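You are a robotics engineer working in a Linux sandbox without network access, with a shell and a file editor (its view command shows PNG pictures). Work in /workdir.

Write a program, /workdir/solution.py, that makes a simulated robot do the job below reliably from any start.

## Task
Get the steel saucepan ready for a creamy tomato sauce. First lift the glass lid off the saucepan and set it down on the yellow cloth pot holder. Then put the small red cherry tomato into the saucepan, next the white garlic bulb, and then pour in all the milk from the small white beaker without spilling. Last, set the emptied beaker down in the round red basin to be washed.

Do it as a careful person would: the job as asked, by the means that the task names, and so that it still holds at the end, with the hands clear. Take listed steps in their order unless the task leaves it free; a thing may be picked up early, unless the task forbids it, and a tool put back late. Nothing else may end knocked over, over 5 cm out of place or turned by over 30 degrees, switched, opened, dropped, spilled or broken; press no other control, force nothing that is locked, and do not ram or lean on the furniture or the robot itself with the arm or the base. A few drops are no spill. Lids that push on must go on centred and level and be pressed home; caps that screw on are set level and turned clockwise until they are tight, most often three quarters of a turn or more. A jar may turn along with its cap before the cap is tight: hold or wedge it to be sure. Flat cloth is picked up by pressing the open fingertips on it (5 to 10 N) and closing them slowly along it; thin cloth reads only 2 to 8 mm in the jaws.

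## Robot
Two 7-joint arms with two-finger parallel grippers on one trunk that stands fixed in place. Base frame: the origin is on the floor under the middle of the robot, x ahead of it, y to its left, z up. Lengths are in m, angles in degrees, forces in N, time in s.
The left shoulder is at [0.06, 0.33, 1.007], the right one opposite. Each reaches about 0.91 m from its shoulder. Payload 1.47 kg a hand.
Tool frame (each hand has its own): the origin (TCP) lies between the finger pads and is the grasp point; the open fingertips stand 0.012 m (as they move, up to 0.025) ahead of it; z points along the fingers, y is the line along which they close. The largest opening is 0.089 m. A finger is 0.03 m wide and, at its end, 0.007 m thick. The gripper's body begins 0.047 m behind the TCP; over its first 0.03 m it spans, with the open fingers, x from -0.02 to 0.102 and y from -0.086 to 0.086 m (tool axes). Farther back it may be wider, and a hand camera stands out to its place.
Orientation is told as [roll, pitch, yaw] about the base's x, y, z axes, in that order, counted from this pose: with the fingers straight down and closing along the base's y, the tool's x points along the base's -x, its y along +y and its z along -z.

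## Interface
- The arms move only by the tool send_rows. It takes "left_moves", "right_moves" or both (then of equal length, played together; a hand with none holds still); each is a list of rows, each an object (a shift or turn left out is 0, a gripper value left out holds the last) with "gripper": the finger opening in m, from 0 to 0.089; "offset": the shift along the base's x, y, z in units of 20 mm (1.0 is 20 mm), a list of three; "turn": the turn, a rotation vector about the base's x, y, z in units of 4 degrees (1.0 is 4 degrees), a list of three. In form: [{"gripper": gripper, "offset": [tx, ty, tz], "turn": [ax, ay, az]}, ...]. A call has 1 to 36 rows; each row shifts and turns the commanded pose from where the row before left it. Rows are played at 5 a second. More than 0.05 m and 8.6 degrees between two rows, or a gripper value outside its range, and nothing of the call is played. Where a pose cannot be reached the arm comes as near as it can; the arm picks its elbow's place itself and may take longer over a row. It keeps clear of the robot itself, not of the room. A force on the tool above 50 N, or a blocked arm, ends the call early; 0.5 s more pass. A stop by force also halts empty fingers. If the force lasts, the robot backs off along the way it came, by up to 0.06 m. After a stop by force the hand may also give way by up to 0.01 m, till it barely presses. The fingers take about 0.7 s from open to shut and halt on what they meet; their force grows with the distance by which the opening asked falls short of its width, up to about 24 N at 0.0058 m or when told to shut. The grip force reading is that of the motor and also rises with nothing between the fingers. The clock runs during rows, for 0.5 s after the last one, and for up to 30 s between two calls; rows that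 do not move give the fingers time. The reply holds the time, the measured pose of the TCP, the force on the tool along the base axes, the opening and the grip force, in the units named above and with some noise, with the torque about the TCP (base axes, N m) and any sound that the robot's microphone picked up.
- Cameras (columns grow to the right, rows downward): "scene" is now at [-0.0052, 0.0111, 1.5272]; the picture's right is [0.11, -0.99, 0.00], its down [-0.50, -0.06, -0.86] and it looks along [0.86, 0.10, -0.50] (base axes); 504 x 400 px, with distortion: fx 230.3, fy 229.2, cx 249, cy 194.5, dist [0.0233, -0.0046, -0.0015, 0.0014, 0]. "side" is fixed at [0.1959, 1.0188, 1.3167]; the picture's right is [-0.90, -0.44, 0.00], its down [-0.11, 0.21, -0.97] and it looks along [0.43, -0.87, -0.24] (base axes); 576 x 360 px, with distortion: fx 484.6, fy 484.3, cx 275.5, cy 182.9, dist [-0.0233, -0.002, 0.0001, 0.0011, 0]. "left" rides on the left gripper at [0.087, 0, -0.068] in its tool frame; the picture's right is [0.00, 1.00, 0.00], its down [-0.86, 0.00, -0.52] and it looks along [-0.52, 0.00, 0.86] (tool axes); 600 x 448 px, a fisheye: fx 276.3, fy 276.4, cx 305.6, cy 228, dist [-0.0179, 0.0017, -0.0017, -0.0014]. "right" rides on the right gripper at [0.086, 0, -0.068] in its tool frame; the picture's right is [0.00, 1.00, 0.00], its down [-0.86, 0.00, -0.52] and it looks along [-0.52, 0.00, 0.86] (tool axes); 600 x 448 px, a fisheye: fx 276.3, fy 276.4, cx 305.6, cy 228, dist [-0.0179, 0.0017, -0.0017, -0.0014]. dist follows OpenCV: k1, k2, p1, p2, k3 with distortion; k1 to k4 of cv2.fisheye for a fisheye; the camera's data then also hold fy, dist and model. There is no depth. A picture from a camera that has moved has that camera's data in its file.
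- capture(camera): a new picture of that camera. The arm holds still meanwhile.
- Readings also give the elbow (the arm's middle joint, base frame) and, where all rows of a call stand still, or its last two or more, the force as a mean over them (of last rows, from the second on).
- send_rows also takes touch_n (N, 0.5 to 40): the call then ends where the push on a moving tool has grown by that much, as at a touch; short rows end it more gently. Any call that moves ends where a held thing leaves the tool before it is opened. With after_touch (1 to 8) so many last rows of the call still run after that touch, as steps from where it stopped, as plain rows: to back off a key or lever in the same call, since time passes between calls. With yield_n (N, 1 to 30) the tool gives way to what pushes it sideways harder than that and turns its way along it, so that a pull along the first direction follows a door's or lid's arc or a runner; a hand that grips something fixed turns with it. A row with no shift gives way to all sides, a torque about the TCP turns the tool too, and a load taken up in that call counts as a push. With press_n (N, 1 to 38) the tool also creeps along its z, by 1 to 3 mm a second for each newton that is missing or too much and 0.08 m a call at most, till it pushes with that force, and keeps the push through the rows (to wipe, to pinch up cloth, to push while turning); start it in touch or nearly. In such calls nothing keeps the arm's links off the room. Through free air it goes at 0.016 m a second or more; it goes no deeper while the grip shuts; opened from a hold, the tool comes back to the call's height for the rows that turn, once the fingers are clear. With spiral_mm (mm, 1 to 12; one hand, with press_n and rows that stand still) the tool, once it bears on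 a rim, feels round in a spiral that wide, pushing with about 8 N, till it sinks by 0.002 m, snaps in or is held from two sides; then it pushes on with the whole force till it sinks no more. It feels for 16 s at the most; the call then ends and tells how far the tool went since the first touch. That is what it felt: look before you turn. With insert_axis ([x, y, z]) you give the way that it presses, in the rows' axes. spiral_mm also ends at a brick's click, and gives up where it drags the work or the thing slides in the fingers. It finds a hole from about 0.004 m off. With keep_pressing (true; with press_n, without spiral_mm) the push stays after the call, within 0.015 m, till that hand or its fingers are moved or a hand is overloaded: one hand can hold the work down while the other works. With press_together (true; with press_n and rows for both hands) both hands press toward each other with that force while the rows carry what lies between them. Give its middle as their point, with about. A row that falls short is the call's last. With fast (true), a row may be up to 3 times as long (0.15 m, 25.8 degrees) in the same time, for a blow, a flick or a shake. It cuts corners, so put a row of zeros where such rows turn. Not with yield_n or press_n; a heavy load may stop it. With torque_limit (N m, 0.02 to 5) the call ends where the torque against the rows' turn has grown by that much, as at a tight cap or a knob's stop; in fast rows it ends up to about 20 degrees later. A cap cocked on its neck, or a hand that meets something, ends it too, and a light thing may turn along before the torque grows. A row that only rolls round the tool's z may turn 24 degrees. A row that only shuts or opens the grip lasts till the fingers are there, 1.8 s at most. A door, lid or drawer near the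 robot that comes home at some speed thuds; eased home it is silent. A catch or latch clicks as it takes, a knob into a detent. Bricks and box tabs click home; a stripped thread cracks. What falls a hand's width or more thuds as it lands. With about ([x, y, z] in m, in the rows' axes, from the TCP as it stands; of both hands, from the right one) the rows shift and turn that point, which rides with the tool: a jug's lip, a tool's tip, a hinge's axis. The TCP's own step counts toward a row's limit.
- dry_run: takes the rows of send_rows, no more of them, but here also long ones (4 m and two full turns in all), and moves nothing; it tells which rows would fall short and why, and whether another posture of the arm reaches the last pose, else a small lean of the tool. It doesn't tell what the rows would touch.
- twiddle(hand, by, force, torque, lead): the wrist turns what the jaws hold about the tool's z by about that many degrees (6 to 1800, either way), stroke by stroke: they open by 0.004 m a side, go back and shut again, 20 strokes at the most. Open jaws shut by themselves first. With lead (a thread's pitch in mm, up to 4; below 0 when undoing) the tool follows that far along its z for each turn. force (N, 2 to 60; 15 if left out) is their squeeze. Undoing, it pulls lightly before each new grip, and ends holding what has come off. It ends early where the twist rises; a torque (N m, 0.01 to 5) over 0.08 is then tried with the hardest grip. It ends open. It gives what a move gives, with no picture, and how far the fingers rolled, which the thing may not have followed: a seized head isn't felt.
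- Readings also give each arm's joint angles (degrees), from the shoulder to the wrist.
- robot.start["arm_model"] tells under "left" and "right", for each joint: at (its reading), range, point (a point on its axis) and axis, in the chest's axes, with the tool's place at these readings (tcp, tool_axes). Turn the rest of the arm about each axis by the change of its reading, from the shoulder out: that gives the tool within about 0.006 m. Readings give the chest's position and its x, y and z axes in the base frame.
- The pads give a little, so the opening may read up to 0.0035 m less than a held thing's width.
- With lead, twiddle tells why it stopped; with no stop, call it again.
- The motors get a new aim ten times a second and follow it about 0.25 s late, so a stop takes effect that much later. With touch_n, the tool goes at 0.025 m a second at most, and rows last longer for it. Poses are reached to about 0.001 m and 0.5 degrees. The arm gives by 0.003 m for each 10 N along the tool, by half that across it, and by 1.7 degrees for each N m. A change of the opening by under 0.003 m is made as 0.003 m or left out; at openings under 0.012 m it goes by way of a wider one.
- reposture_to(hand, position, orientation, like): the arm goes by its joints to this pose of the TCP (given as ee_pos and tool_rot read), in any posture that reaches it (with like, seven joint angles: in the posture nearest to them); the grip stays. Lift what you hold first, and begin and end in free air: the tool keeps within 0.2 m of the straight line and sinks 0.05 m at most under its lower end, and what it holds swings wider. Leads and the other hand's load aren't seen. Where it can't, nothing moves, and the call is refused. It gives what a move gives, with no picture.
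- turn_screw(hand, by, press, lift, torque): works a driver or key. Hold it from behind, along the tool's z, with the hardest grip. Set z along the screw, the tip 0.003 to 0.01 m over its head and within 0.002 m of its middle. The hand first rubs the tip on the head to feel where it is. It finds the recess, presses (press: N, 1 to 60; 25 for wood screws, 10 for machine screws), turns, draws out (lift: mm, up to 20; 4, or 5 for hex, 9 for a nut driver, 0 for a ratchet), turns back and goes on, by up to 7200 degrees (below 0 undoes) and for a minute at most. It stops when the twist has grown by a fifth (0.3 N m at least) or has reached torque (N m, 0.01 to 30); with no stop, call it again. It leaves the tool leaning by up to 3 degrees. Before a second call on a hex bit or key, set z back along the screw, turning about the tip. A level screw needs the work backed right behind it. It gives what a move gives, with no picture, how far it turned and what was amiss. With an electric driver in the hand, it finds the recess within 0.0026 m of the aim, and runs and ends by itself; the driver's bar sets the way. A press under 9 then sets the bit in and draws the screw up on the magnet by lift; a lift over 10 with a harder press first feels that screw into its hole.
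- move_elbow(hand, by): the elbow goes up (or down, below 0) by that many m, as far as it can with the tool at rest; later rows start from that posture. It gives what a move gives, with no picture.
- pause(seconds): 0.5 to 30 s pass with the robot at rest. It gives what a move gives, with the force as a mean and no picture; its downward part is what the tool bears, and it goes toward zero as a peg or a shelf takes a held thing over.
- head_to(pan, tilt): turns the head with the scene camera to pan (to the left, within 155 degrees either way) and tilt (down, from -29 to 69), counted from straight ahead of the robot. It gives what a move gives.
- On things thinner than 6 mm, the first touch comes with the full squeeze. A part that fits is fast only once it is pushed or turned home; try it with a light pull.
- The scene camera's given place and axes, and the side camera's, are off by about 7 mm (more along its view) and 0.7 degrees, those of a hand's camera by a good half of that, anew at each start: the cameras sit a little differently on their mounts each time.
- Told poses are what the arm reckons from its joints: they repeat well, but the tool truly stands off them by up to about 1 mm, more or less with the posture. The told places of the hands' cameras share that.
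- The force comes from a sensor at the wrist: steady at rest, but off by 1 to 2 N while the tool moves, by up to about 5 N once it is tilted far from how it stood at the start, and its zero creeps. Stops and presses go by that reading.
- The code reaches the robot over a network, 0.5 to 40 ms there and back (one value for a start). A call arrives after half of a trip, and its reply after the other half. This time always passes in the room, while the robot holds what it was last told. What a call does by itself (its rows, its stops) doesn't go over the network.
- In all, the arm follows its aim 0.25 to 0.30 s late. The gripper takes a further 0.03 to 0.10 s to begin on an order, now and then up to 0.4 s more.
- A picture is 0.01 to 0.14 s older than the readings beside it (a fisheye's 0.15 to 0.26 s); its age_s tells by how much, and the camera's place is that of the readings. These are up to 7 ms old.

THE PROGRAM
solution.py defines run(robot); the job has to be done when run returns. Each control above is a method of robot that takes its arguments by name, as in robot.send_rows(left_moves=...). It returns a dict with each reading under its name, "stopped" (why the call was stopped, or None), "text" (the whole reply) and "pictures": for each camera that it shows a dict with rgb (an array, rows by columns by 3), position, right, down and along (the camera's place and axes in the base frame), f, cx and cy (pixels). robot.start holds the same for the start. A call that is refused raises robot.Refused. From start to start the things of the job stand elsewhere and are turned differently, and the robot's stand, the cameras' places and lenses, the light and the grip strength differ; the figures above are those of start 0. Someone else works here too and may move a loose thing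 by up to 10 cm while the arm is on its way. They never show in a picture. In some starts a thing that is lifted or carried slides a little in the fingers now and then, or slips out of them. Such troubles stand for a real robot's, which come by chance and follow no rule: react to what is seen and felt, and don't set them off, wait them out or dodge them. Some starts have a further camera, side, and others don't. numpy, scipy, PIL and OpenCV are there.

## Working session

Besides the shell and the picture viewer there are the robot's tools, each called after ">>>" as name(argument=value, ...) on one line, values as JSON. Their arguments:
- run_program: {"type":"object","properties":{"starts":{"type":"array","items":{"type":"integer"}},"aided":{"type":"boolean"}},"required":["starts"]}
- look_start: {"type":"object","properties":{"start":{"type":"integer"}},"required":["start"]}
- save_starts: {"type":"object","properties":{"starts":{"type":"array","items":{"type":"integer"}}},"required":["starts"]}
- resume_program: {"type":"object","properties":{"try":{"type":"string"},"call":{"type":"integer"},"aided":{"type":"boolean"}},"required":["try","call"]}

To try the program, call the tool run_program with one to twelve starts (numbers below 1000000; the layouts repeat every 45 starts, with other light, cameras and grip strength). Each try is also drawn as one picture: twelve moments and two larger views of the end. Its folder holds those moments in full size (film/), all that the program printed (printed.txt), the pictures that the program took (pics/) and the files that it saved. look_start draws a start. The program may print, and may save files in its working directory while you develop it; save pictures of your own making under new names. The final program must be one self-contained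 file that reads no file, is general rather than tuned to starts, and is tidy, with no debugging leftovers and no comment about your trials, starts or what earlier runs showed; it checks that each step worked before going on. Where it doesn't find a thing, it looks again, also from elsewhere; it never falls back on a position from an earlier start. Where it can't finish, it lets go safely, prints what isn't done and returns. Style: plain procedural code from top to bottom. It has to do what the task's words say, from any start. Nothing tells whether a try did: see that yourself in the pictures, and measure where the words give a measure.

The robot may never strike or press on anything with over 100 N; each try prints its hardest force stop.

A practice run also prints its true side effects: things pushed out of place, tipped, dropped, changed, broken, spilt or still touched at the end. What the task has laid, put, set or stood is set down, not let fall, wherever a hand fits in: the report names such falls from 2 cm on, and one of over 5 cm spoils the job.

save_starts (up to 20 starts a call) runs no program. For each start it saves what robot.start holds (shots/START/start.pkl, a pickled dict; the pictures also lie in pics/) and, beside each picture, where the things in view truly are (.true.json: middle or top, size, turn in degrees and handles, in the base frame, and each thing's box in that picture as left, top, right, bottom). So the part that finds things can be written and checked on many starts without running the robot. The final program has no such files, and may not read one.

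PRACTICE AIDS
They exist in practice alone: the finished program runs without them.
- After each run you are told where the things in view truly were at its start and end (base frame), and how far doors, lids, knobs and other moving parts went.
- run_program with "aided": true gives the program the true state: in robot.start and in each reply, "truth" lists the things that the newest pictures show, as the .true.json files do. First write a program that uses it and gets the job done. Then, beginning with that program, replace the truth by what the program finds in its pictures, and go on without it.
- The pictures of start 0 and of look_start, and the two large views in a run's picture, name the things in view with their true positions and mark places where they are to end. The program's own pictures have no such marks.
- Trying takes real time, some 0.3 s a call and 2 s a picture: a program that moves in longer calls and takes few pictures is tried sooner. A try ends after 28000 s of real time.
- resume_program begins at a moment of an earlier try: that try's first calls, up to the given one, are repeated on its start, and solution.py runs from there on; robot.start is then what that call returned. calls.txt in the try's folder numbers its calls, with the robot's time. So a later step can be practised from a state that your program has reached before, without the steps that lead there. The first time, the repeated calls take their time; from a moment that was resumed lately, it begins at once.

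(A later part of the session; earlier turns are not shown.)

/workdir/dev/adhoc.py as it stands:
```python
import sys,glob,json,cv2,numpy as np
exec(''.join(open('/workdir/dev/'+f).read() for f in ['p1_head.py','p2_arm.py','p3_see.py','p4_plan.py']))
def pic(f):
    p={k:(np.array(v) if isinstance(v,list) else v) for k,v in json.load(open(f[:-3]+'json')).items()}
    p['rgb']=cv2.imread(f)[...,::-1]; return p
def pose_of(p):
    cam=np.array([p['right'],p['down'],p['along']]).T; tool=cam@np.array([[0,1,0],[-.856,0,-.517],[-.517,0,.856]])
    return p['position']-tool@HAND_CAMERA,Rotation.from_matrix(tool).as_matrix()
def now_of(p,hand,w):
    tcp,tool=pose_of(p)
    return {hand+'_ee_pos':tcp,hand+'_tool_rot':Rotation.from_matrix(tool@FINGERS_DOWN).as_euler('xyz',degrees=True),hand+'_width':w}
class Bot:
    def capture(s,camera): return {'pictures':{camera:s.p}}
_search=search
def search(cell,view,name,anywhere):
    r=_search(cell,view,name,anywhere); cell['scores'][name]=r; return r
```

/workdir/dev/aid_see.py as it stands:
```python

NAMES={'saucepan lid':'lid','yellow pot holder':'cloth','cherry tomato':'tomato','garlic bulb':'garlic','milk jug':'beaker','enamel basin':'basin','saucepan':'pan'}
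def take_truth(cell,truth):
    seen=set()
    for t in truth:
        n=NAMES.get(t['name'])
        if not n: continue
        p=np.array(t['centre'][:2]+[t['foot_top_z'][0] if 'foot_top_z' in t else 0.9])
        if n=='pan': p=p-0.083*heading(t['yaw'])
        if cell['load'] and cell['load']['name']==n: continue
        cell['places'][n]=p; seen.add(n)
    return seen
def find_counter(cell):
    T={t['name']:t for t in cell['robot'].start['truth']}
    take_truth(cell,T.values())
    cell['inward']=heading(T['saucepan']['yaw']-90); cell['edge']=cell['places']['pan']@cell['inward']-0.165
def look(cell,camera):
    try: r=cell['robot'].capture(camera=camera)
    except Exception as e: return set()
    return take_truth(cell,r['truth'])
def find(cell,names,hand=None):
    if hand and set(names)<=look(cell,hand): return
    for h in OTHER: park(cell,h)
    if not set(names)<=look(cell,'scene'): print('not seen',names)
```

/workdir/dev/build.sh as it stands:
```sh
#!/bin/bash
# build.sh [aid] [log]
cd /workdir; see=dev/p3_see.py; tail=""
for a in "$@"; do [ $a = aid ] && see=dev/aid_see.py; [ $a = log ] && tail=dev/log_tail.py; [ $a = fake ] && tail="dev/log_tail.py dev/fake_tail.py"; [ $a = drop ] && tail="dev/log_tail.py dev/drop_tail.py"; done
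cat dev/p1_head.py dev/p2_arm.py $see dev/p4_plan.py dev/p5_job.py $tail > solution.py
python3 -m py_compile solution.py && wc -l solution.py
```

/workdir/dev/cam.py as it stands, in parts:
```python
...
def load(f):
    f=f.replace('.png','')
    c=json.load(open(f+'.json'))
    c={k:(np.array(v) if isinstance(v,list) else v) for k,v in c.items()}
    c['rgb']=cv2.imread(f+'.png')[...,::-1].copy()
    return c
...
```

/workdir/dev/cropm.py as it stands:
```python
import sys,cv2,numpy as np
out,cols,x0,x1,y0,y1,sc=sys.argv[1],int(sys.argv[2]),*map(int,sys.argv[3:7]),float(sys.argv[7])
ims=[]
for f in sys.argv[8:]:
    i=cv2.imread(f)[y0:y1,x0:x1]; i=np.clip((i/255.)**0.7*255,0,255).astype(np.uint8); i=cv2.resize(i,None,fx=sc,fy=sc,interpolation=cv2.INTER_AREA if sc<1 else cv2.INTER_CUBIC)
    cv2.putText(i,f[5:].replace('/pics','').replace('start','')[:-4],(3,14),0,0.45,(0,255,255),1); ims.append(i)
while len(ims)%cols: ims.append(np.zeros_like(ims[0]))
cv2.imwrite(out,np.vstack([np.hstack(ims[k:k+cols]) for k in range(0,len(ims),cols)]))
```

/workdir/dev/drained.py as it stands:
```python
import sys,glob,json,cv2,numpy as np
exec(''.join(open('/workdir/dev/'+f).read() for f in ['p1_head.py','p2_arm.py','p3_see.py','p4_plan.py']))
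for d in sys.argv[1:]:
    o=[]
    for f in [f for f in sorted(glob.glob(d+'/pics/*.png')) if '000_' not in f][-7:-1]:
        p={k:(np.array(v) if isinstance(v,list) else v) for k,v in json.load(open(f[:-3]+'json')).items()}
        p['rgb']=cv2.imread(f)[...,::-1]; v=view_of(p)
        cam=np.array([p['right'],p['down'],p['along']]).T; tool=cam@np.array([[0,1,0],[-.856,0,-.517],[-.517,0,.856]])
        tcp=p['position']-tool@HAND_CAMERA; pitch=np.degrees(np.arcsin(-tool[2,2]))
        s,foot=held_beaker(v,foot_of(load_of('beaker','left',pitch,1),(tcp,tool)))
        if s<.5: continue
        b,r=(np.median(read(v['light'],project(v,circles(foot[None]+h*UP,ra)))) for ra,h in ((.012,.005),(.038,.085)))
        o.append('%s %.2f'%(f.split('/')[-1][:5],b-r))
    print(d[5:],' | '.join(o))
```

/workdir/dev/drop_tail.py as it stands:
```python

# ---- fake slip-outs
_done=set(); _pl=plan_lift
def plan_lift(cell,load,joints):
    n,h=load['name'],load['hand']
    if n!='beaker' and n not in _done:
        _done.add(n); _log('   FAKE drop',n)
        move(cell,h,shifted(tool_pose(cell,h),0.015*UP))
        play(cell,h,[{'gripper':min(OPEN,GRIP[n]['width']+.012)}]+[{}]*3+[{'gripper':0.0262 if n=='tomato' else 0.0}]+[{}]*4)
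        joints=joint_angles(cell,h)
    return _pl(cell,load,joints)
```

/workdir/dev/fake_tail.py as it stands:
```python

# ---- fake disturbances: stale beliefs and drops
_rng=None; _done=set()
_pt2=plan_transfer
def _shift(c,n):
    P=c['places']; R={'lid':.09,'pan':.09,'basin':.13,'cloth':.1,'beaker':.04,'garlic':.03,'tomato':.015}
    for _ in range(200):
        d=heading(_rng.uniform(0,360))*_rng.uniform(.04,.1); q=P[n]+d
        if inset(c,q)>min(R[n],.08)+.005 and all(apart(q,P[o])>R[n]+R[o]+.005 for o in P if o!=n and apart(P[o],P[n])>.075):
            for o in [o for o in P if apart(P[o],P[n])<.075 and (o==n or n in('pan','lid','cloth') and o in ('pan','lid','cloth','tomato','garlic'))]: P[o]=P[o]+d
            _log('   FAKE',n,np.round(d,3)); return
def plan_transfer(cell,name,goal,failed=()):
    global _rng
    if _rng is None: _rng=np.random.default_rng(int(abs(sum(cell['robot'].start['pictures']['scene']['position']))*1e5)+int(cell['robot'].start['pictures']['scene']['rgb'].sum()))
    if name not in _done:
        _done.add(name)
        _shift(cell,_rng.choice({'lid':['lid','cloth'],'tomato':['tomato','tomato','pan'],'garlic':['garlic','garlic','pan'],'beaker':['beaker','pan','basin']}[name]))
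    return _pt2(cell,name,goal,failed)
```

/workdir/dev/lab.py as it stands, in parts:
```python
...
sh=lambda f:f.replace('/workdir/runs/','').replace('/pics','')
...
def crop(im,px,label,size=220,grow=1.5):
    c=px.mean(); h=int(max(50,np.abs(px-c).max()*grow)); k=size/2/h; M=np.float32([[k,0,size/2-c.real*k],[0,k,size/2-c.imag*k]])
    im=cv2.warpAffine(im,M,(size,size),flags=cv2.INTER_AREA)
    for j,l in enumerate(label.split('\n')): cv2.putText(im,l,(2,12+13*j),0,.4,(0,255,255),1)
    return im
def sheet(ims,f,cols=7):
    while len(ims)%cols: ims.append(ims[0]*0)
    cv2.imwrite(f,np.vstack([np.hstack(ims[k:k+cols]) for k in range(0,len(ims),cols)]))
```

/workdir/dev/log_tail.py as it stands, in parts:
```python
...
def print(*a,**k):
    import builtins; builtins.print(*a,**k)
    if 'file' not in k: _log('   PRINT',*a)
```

```bash
cd /workdir && cat > /tmp/f.py <<'EOF'
import sys; sys.path.insert(0,'/workdir/dev')
from lab import *
R=pickle.load(open('/tmp/fa0.pkl','rb'))+pickle.load(open('/tmp/fa1.pkl','rb'))
print(len(R)); F=sorted([r for r in R if r['sl']<1.15],key=lambda r:-r['s'])[:30]
for r in F: print('%.2f gap %.0f z %.3f sl %.2f true %.2f'%(r['s'],r['gap']*1e3,r['q'][2],r['sl'],r['trues']),sh(r['file']))
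sheet([crop(cv2.imread(r['file']),r['px'],'%.2f gap %.0f\n%s'%(r['s'],r['gap']*1e3,sh(r['file'])[:16]),180,2.5) for r in F],'/tmp/m1.png',10)
T=[r for r in R if r['truesl']<1.15 and r['trues']>.55 and not r['inpan']]
print('true seen',len(T),'rejected',[(round(float(r['trues']),2),round(float(r['truegap']),4),sh(r['file'])) for r in T if r['truegap']<0.002])
EOF
python3 /tmp/f.py
```

```text
1268
0.86 gap -2 z 0.900 sl 0.71 true 1.05 014_start50/088_left.png
0.71 gap -1 z 0.900 sl 0.73 true 0.85 014_start52/078_right.png
0.68 gap -2 z 0.900 sl 0.71 true 1.15 014_start89/093_left.png
0.66 gap -1 z 0.900 sl 0.77 true 0.72 011_start42/068_right.png
0.64 gap -2 z 0.903 sl 0.64 true 0.82 015_start56/115_right.png
0.62 gap -1 z 0.903 sl 0.31 true 0.40 015_start53/193_left.png
0.60 gap -1 z 0.900 sl 0.88 true 1.07 015_start49/087_right.png
0.60 gap -2 z 0.900 sl 0.74 true 1.06 015_start60/118_left.png
0.60 gap -1 z 0.900 sl 0.85 true 1.03 013_start41/058_left.png
0.59 gap -1 z 0.900 sl 0.75 true 0.89 014_start47/077_right.png
0.59 gap -2 z 0.900 sl 1.08 true 0.81 015_start48/096_left.png
0.59 gap -2 z 0.900 sl 0.72 true 1.01 015_start60/119_left.png
0.59 gap -2 z 0.900 sl 0.85 true 0.78 013_start4/072_right.png
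0.58 gap 80 z 0.900 sl 0.92 true 0.63 015_start49/057_right.png
0.57 gap -2 z 0.900 sl 0.72 true 0.83 014_start63/091_left.png
0.57 gap -2 z 0.900 sl 0.74 true 1.13 015_start55/153_left.png
0.56 gap -2 z 0.900 sl 0.87 true 0.95 017_start61/129_left.png
0.56 gap -2 z 0.900 sl 0.71 true 0.95 015_start59/099_left.png
0.55 gap -2 z 0.900 sl 0.82 true 1.04 017_start62/157_right.png
0.54 gap 21 z 0.900 sl 0.12 true -0.19 015_start57/154_left.png
0.54 gap -2 z 0.900 sl 0.72 true 0.67 015_start55/094_right.png
0.54 gap -2 z 0.900 sl 0.78 true 0.91 014_start67/114_right.png
0.54 gap 2 z 0.910 sl 1.07 true 0.63 015_start55/156_left.png
0.54 gap -2 z 0.900 sl 0.85 true 1.07 011_start41/045_left.png
0.53 gap -1 z 0.900 sl 1.10 true 1.02 012_start104/033_right.png
0.53 gap 1 z 0.910 sl 1.05 true 0.33 015_start54/123_left.png
0.53 gap 80 z 0.900 sl 0.78 true 0.82 017_start66/102_right.png
0.53 gap 80 z 0.900 sl 0.89 true 0.70 015_start49/056_right.png
0.53 gap 2 z 0.910 sl 1.11 true 0.65 015_start86/165_left.png
0.52 gap -2 z 0.900 sl 0.71 true 1.16 017_start61/156_left.png
true seen 504 rejected []
```

View /tmp/m1.png

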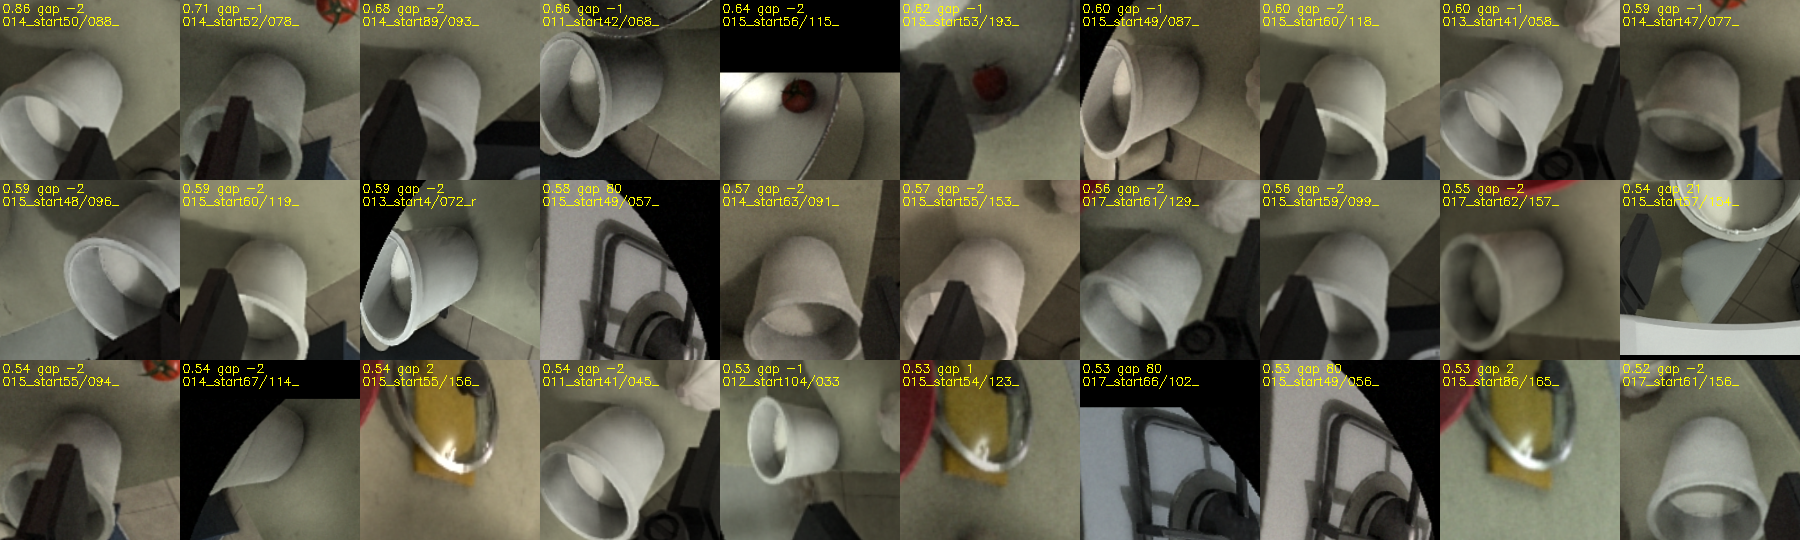

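```bash
cd /workdir && python3 dev/drained.py runs/031_* ; cat runs/031_*/printed.txt; F=""; for d in runs/031_*; do F="$F $(ls $d/pics/*.png | grep -v 000_ | tail -3 | head -1)"; done; python3 dev/cropm.py /tmp/m1.png 4 60 540 90 448 1.0 $F
```

```text
031_start13502 143_r -0.38 | 150_r -0.50 | 152_r -0.52 | 161_r -1.51 | 163_r -1.70
031_start13505 119_r -0.34 | 126_r -0.47 | 128_r -0.38 | 137_r -1.25 | 140_r -1.80
031_start13514 117_l -0.46 | 124_l -0.48 | 127_l -0.27 | 135_l -1.10 | 138_l -1.71
031_start13518 140_l -0.45 | 147_l -0.44 | 149_l -0.45 | 158_l -1.38 | 160_l -1.63
031_start13522 159_r -0.35 | 165_r -0.48 | 168_r -0.39 | 176_r -1.26 | 178_r -1.90
031_start13525 141_r -0.50 | 148_r -0.47 | 150_r -0.21 | 159_r -1.23 | 161_r -1.38
Giving up: no hand can take the garlic to the pan. Not done: the garlic to the pan, the beaker to the basin, the milk./workdir/dev/drained.py:9: RuntimeWarning: invalid value encountered in arcsin
  tcp=p['position']-tool@HAND_CAMERA; pitch=np.degrees(np.arcsin(-tool[2,2]))
<string>:483: RuntimeWarning: invalid value encountered in cast
<string>:484: RuntimeWarning: invalid value encountered in cast
Traceback (most recent call last):
  File "/workdir/dev/drained.py", line 10, in <module>
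    s,foot=held_beaker(v,foot_of(load_of('beaker','left',pitch,1),(tcp,tool)))
           ~~~~~~~~~~~^^^^^^^^^^^^^^^^^^^^^^^^^^^^^^^^^^^^^^^^^^^^^^^^^^^^^^^^
  File "<string>", line 717, in held_beaker
  File "<string>", line 532, in climb
  File "<string>", line 538, in rims_at
  File "<string>", line 500, in edge_along
  File "<string>", line 496, in edge_matches
  File "<string>", line 485, in read
IndexError: index -2147483648 is out of bounds for axis 0 with size 448
```

View /tmp/m1.png

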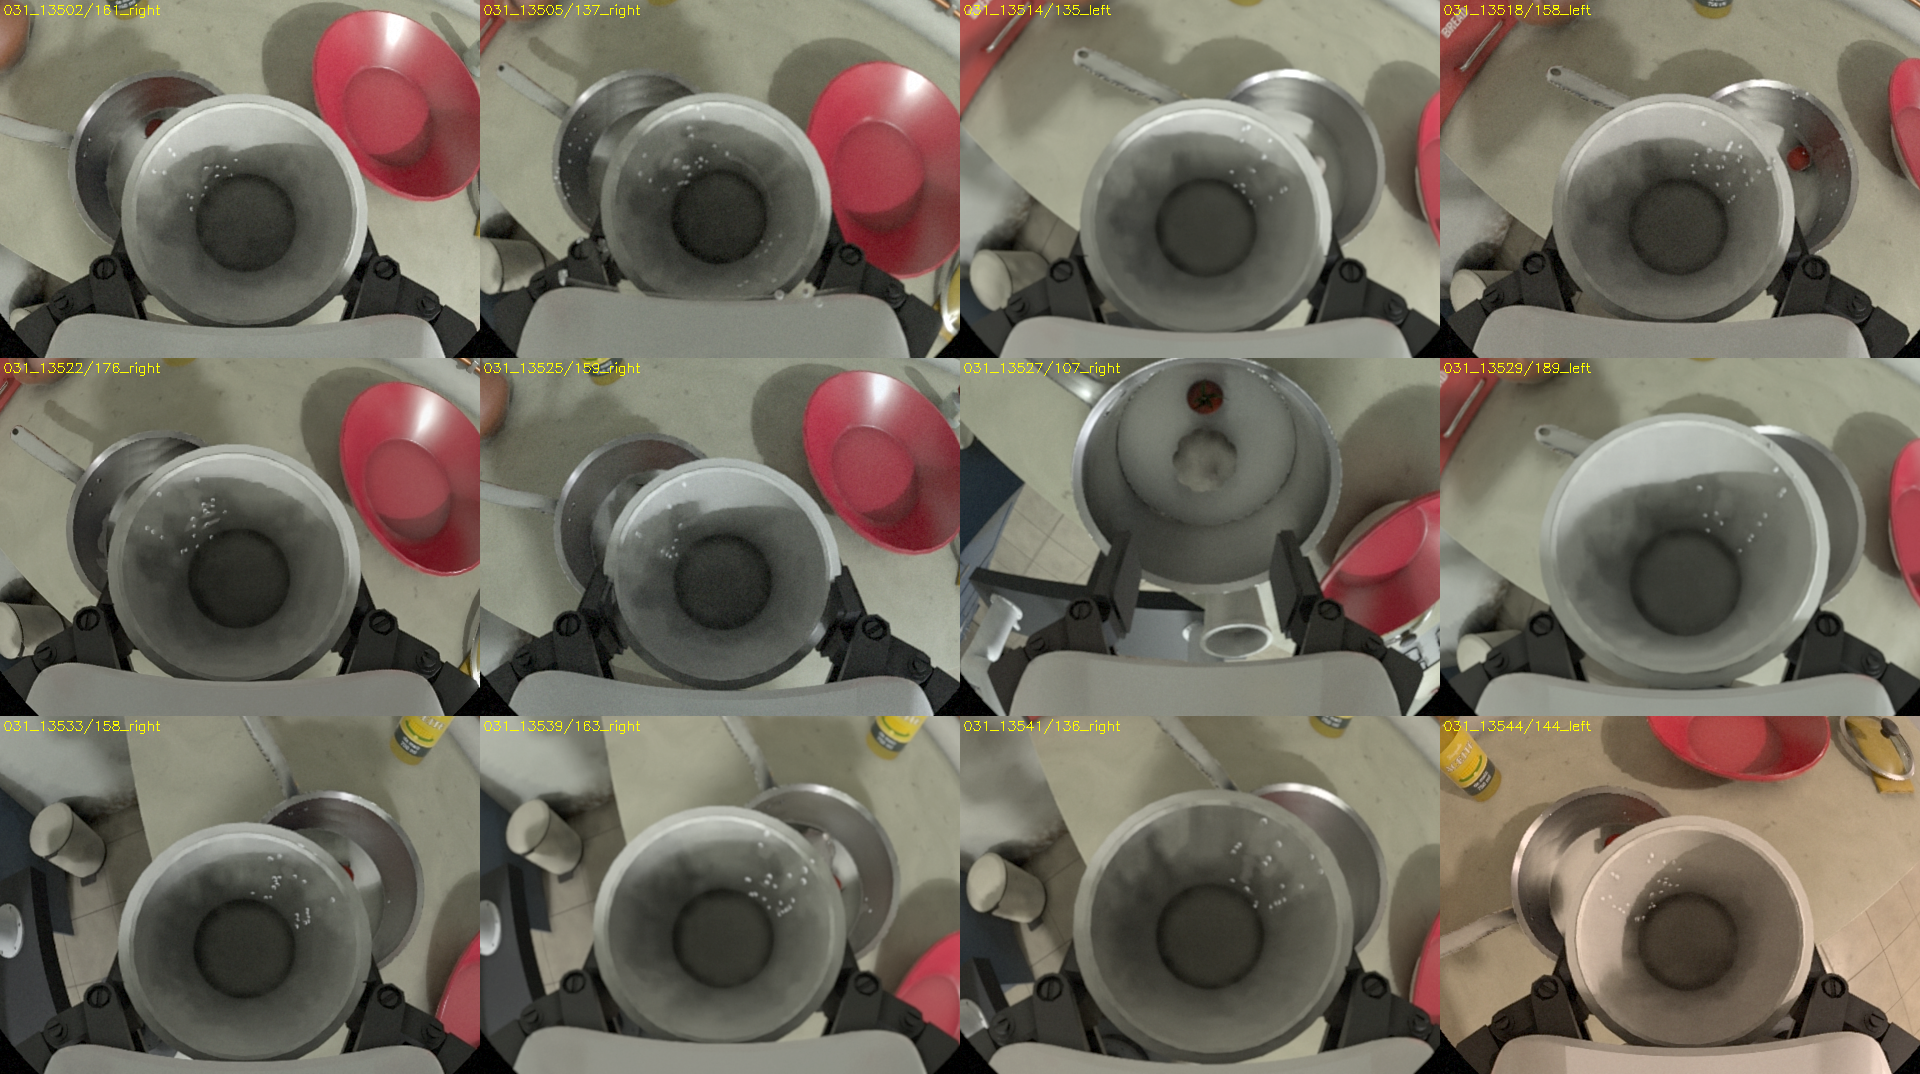

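```bash
cd /workdir && dev/build.sh && cp solution.py dev/final_v4.py && awk 'length>120' solution.py | wc -l
```

```text
1215 solution.py
0
```

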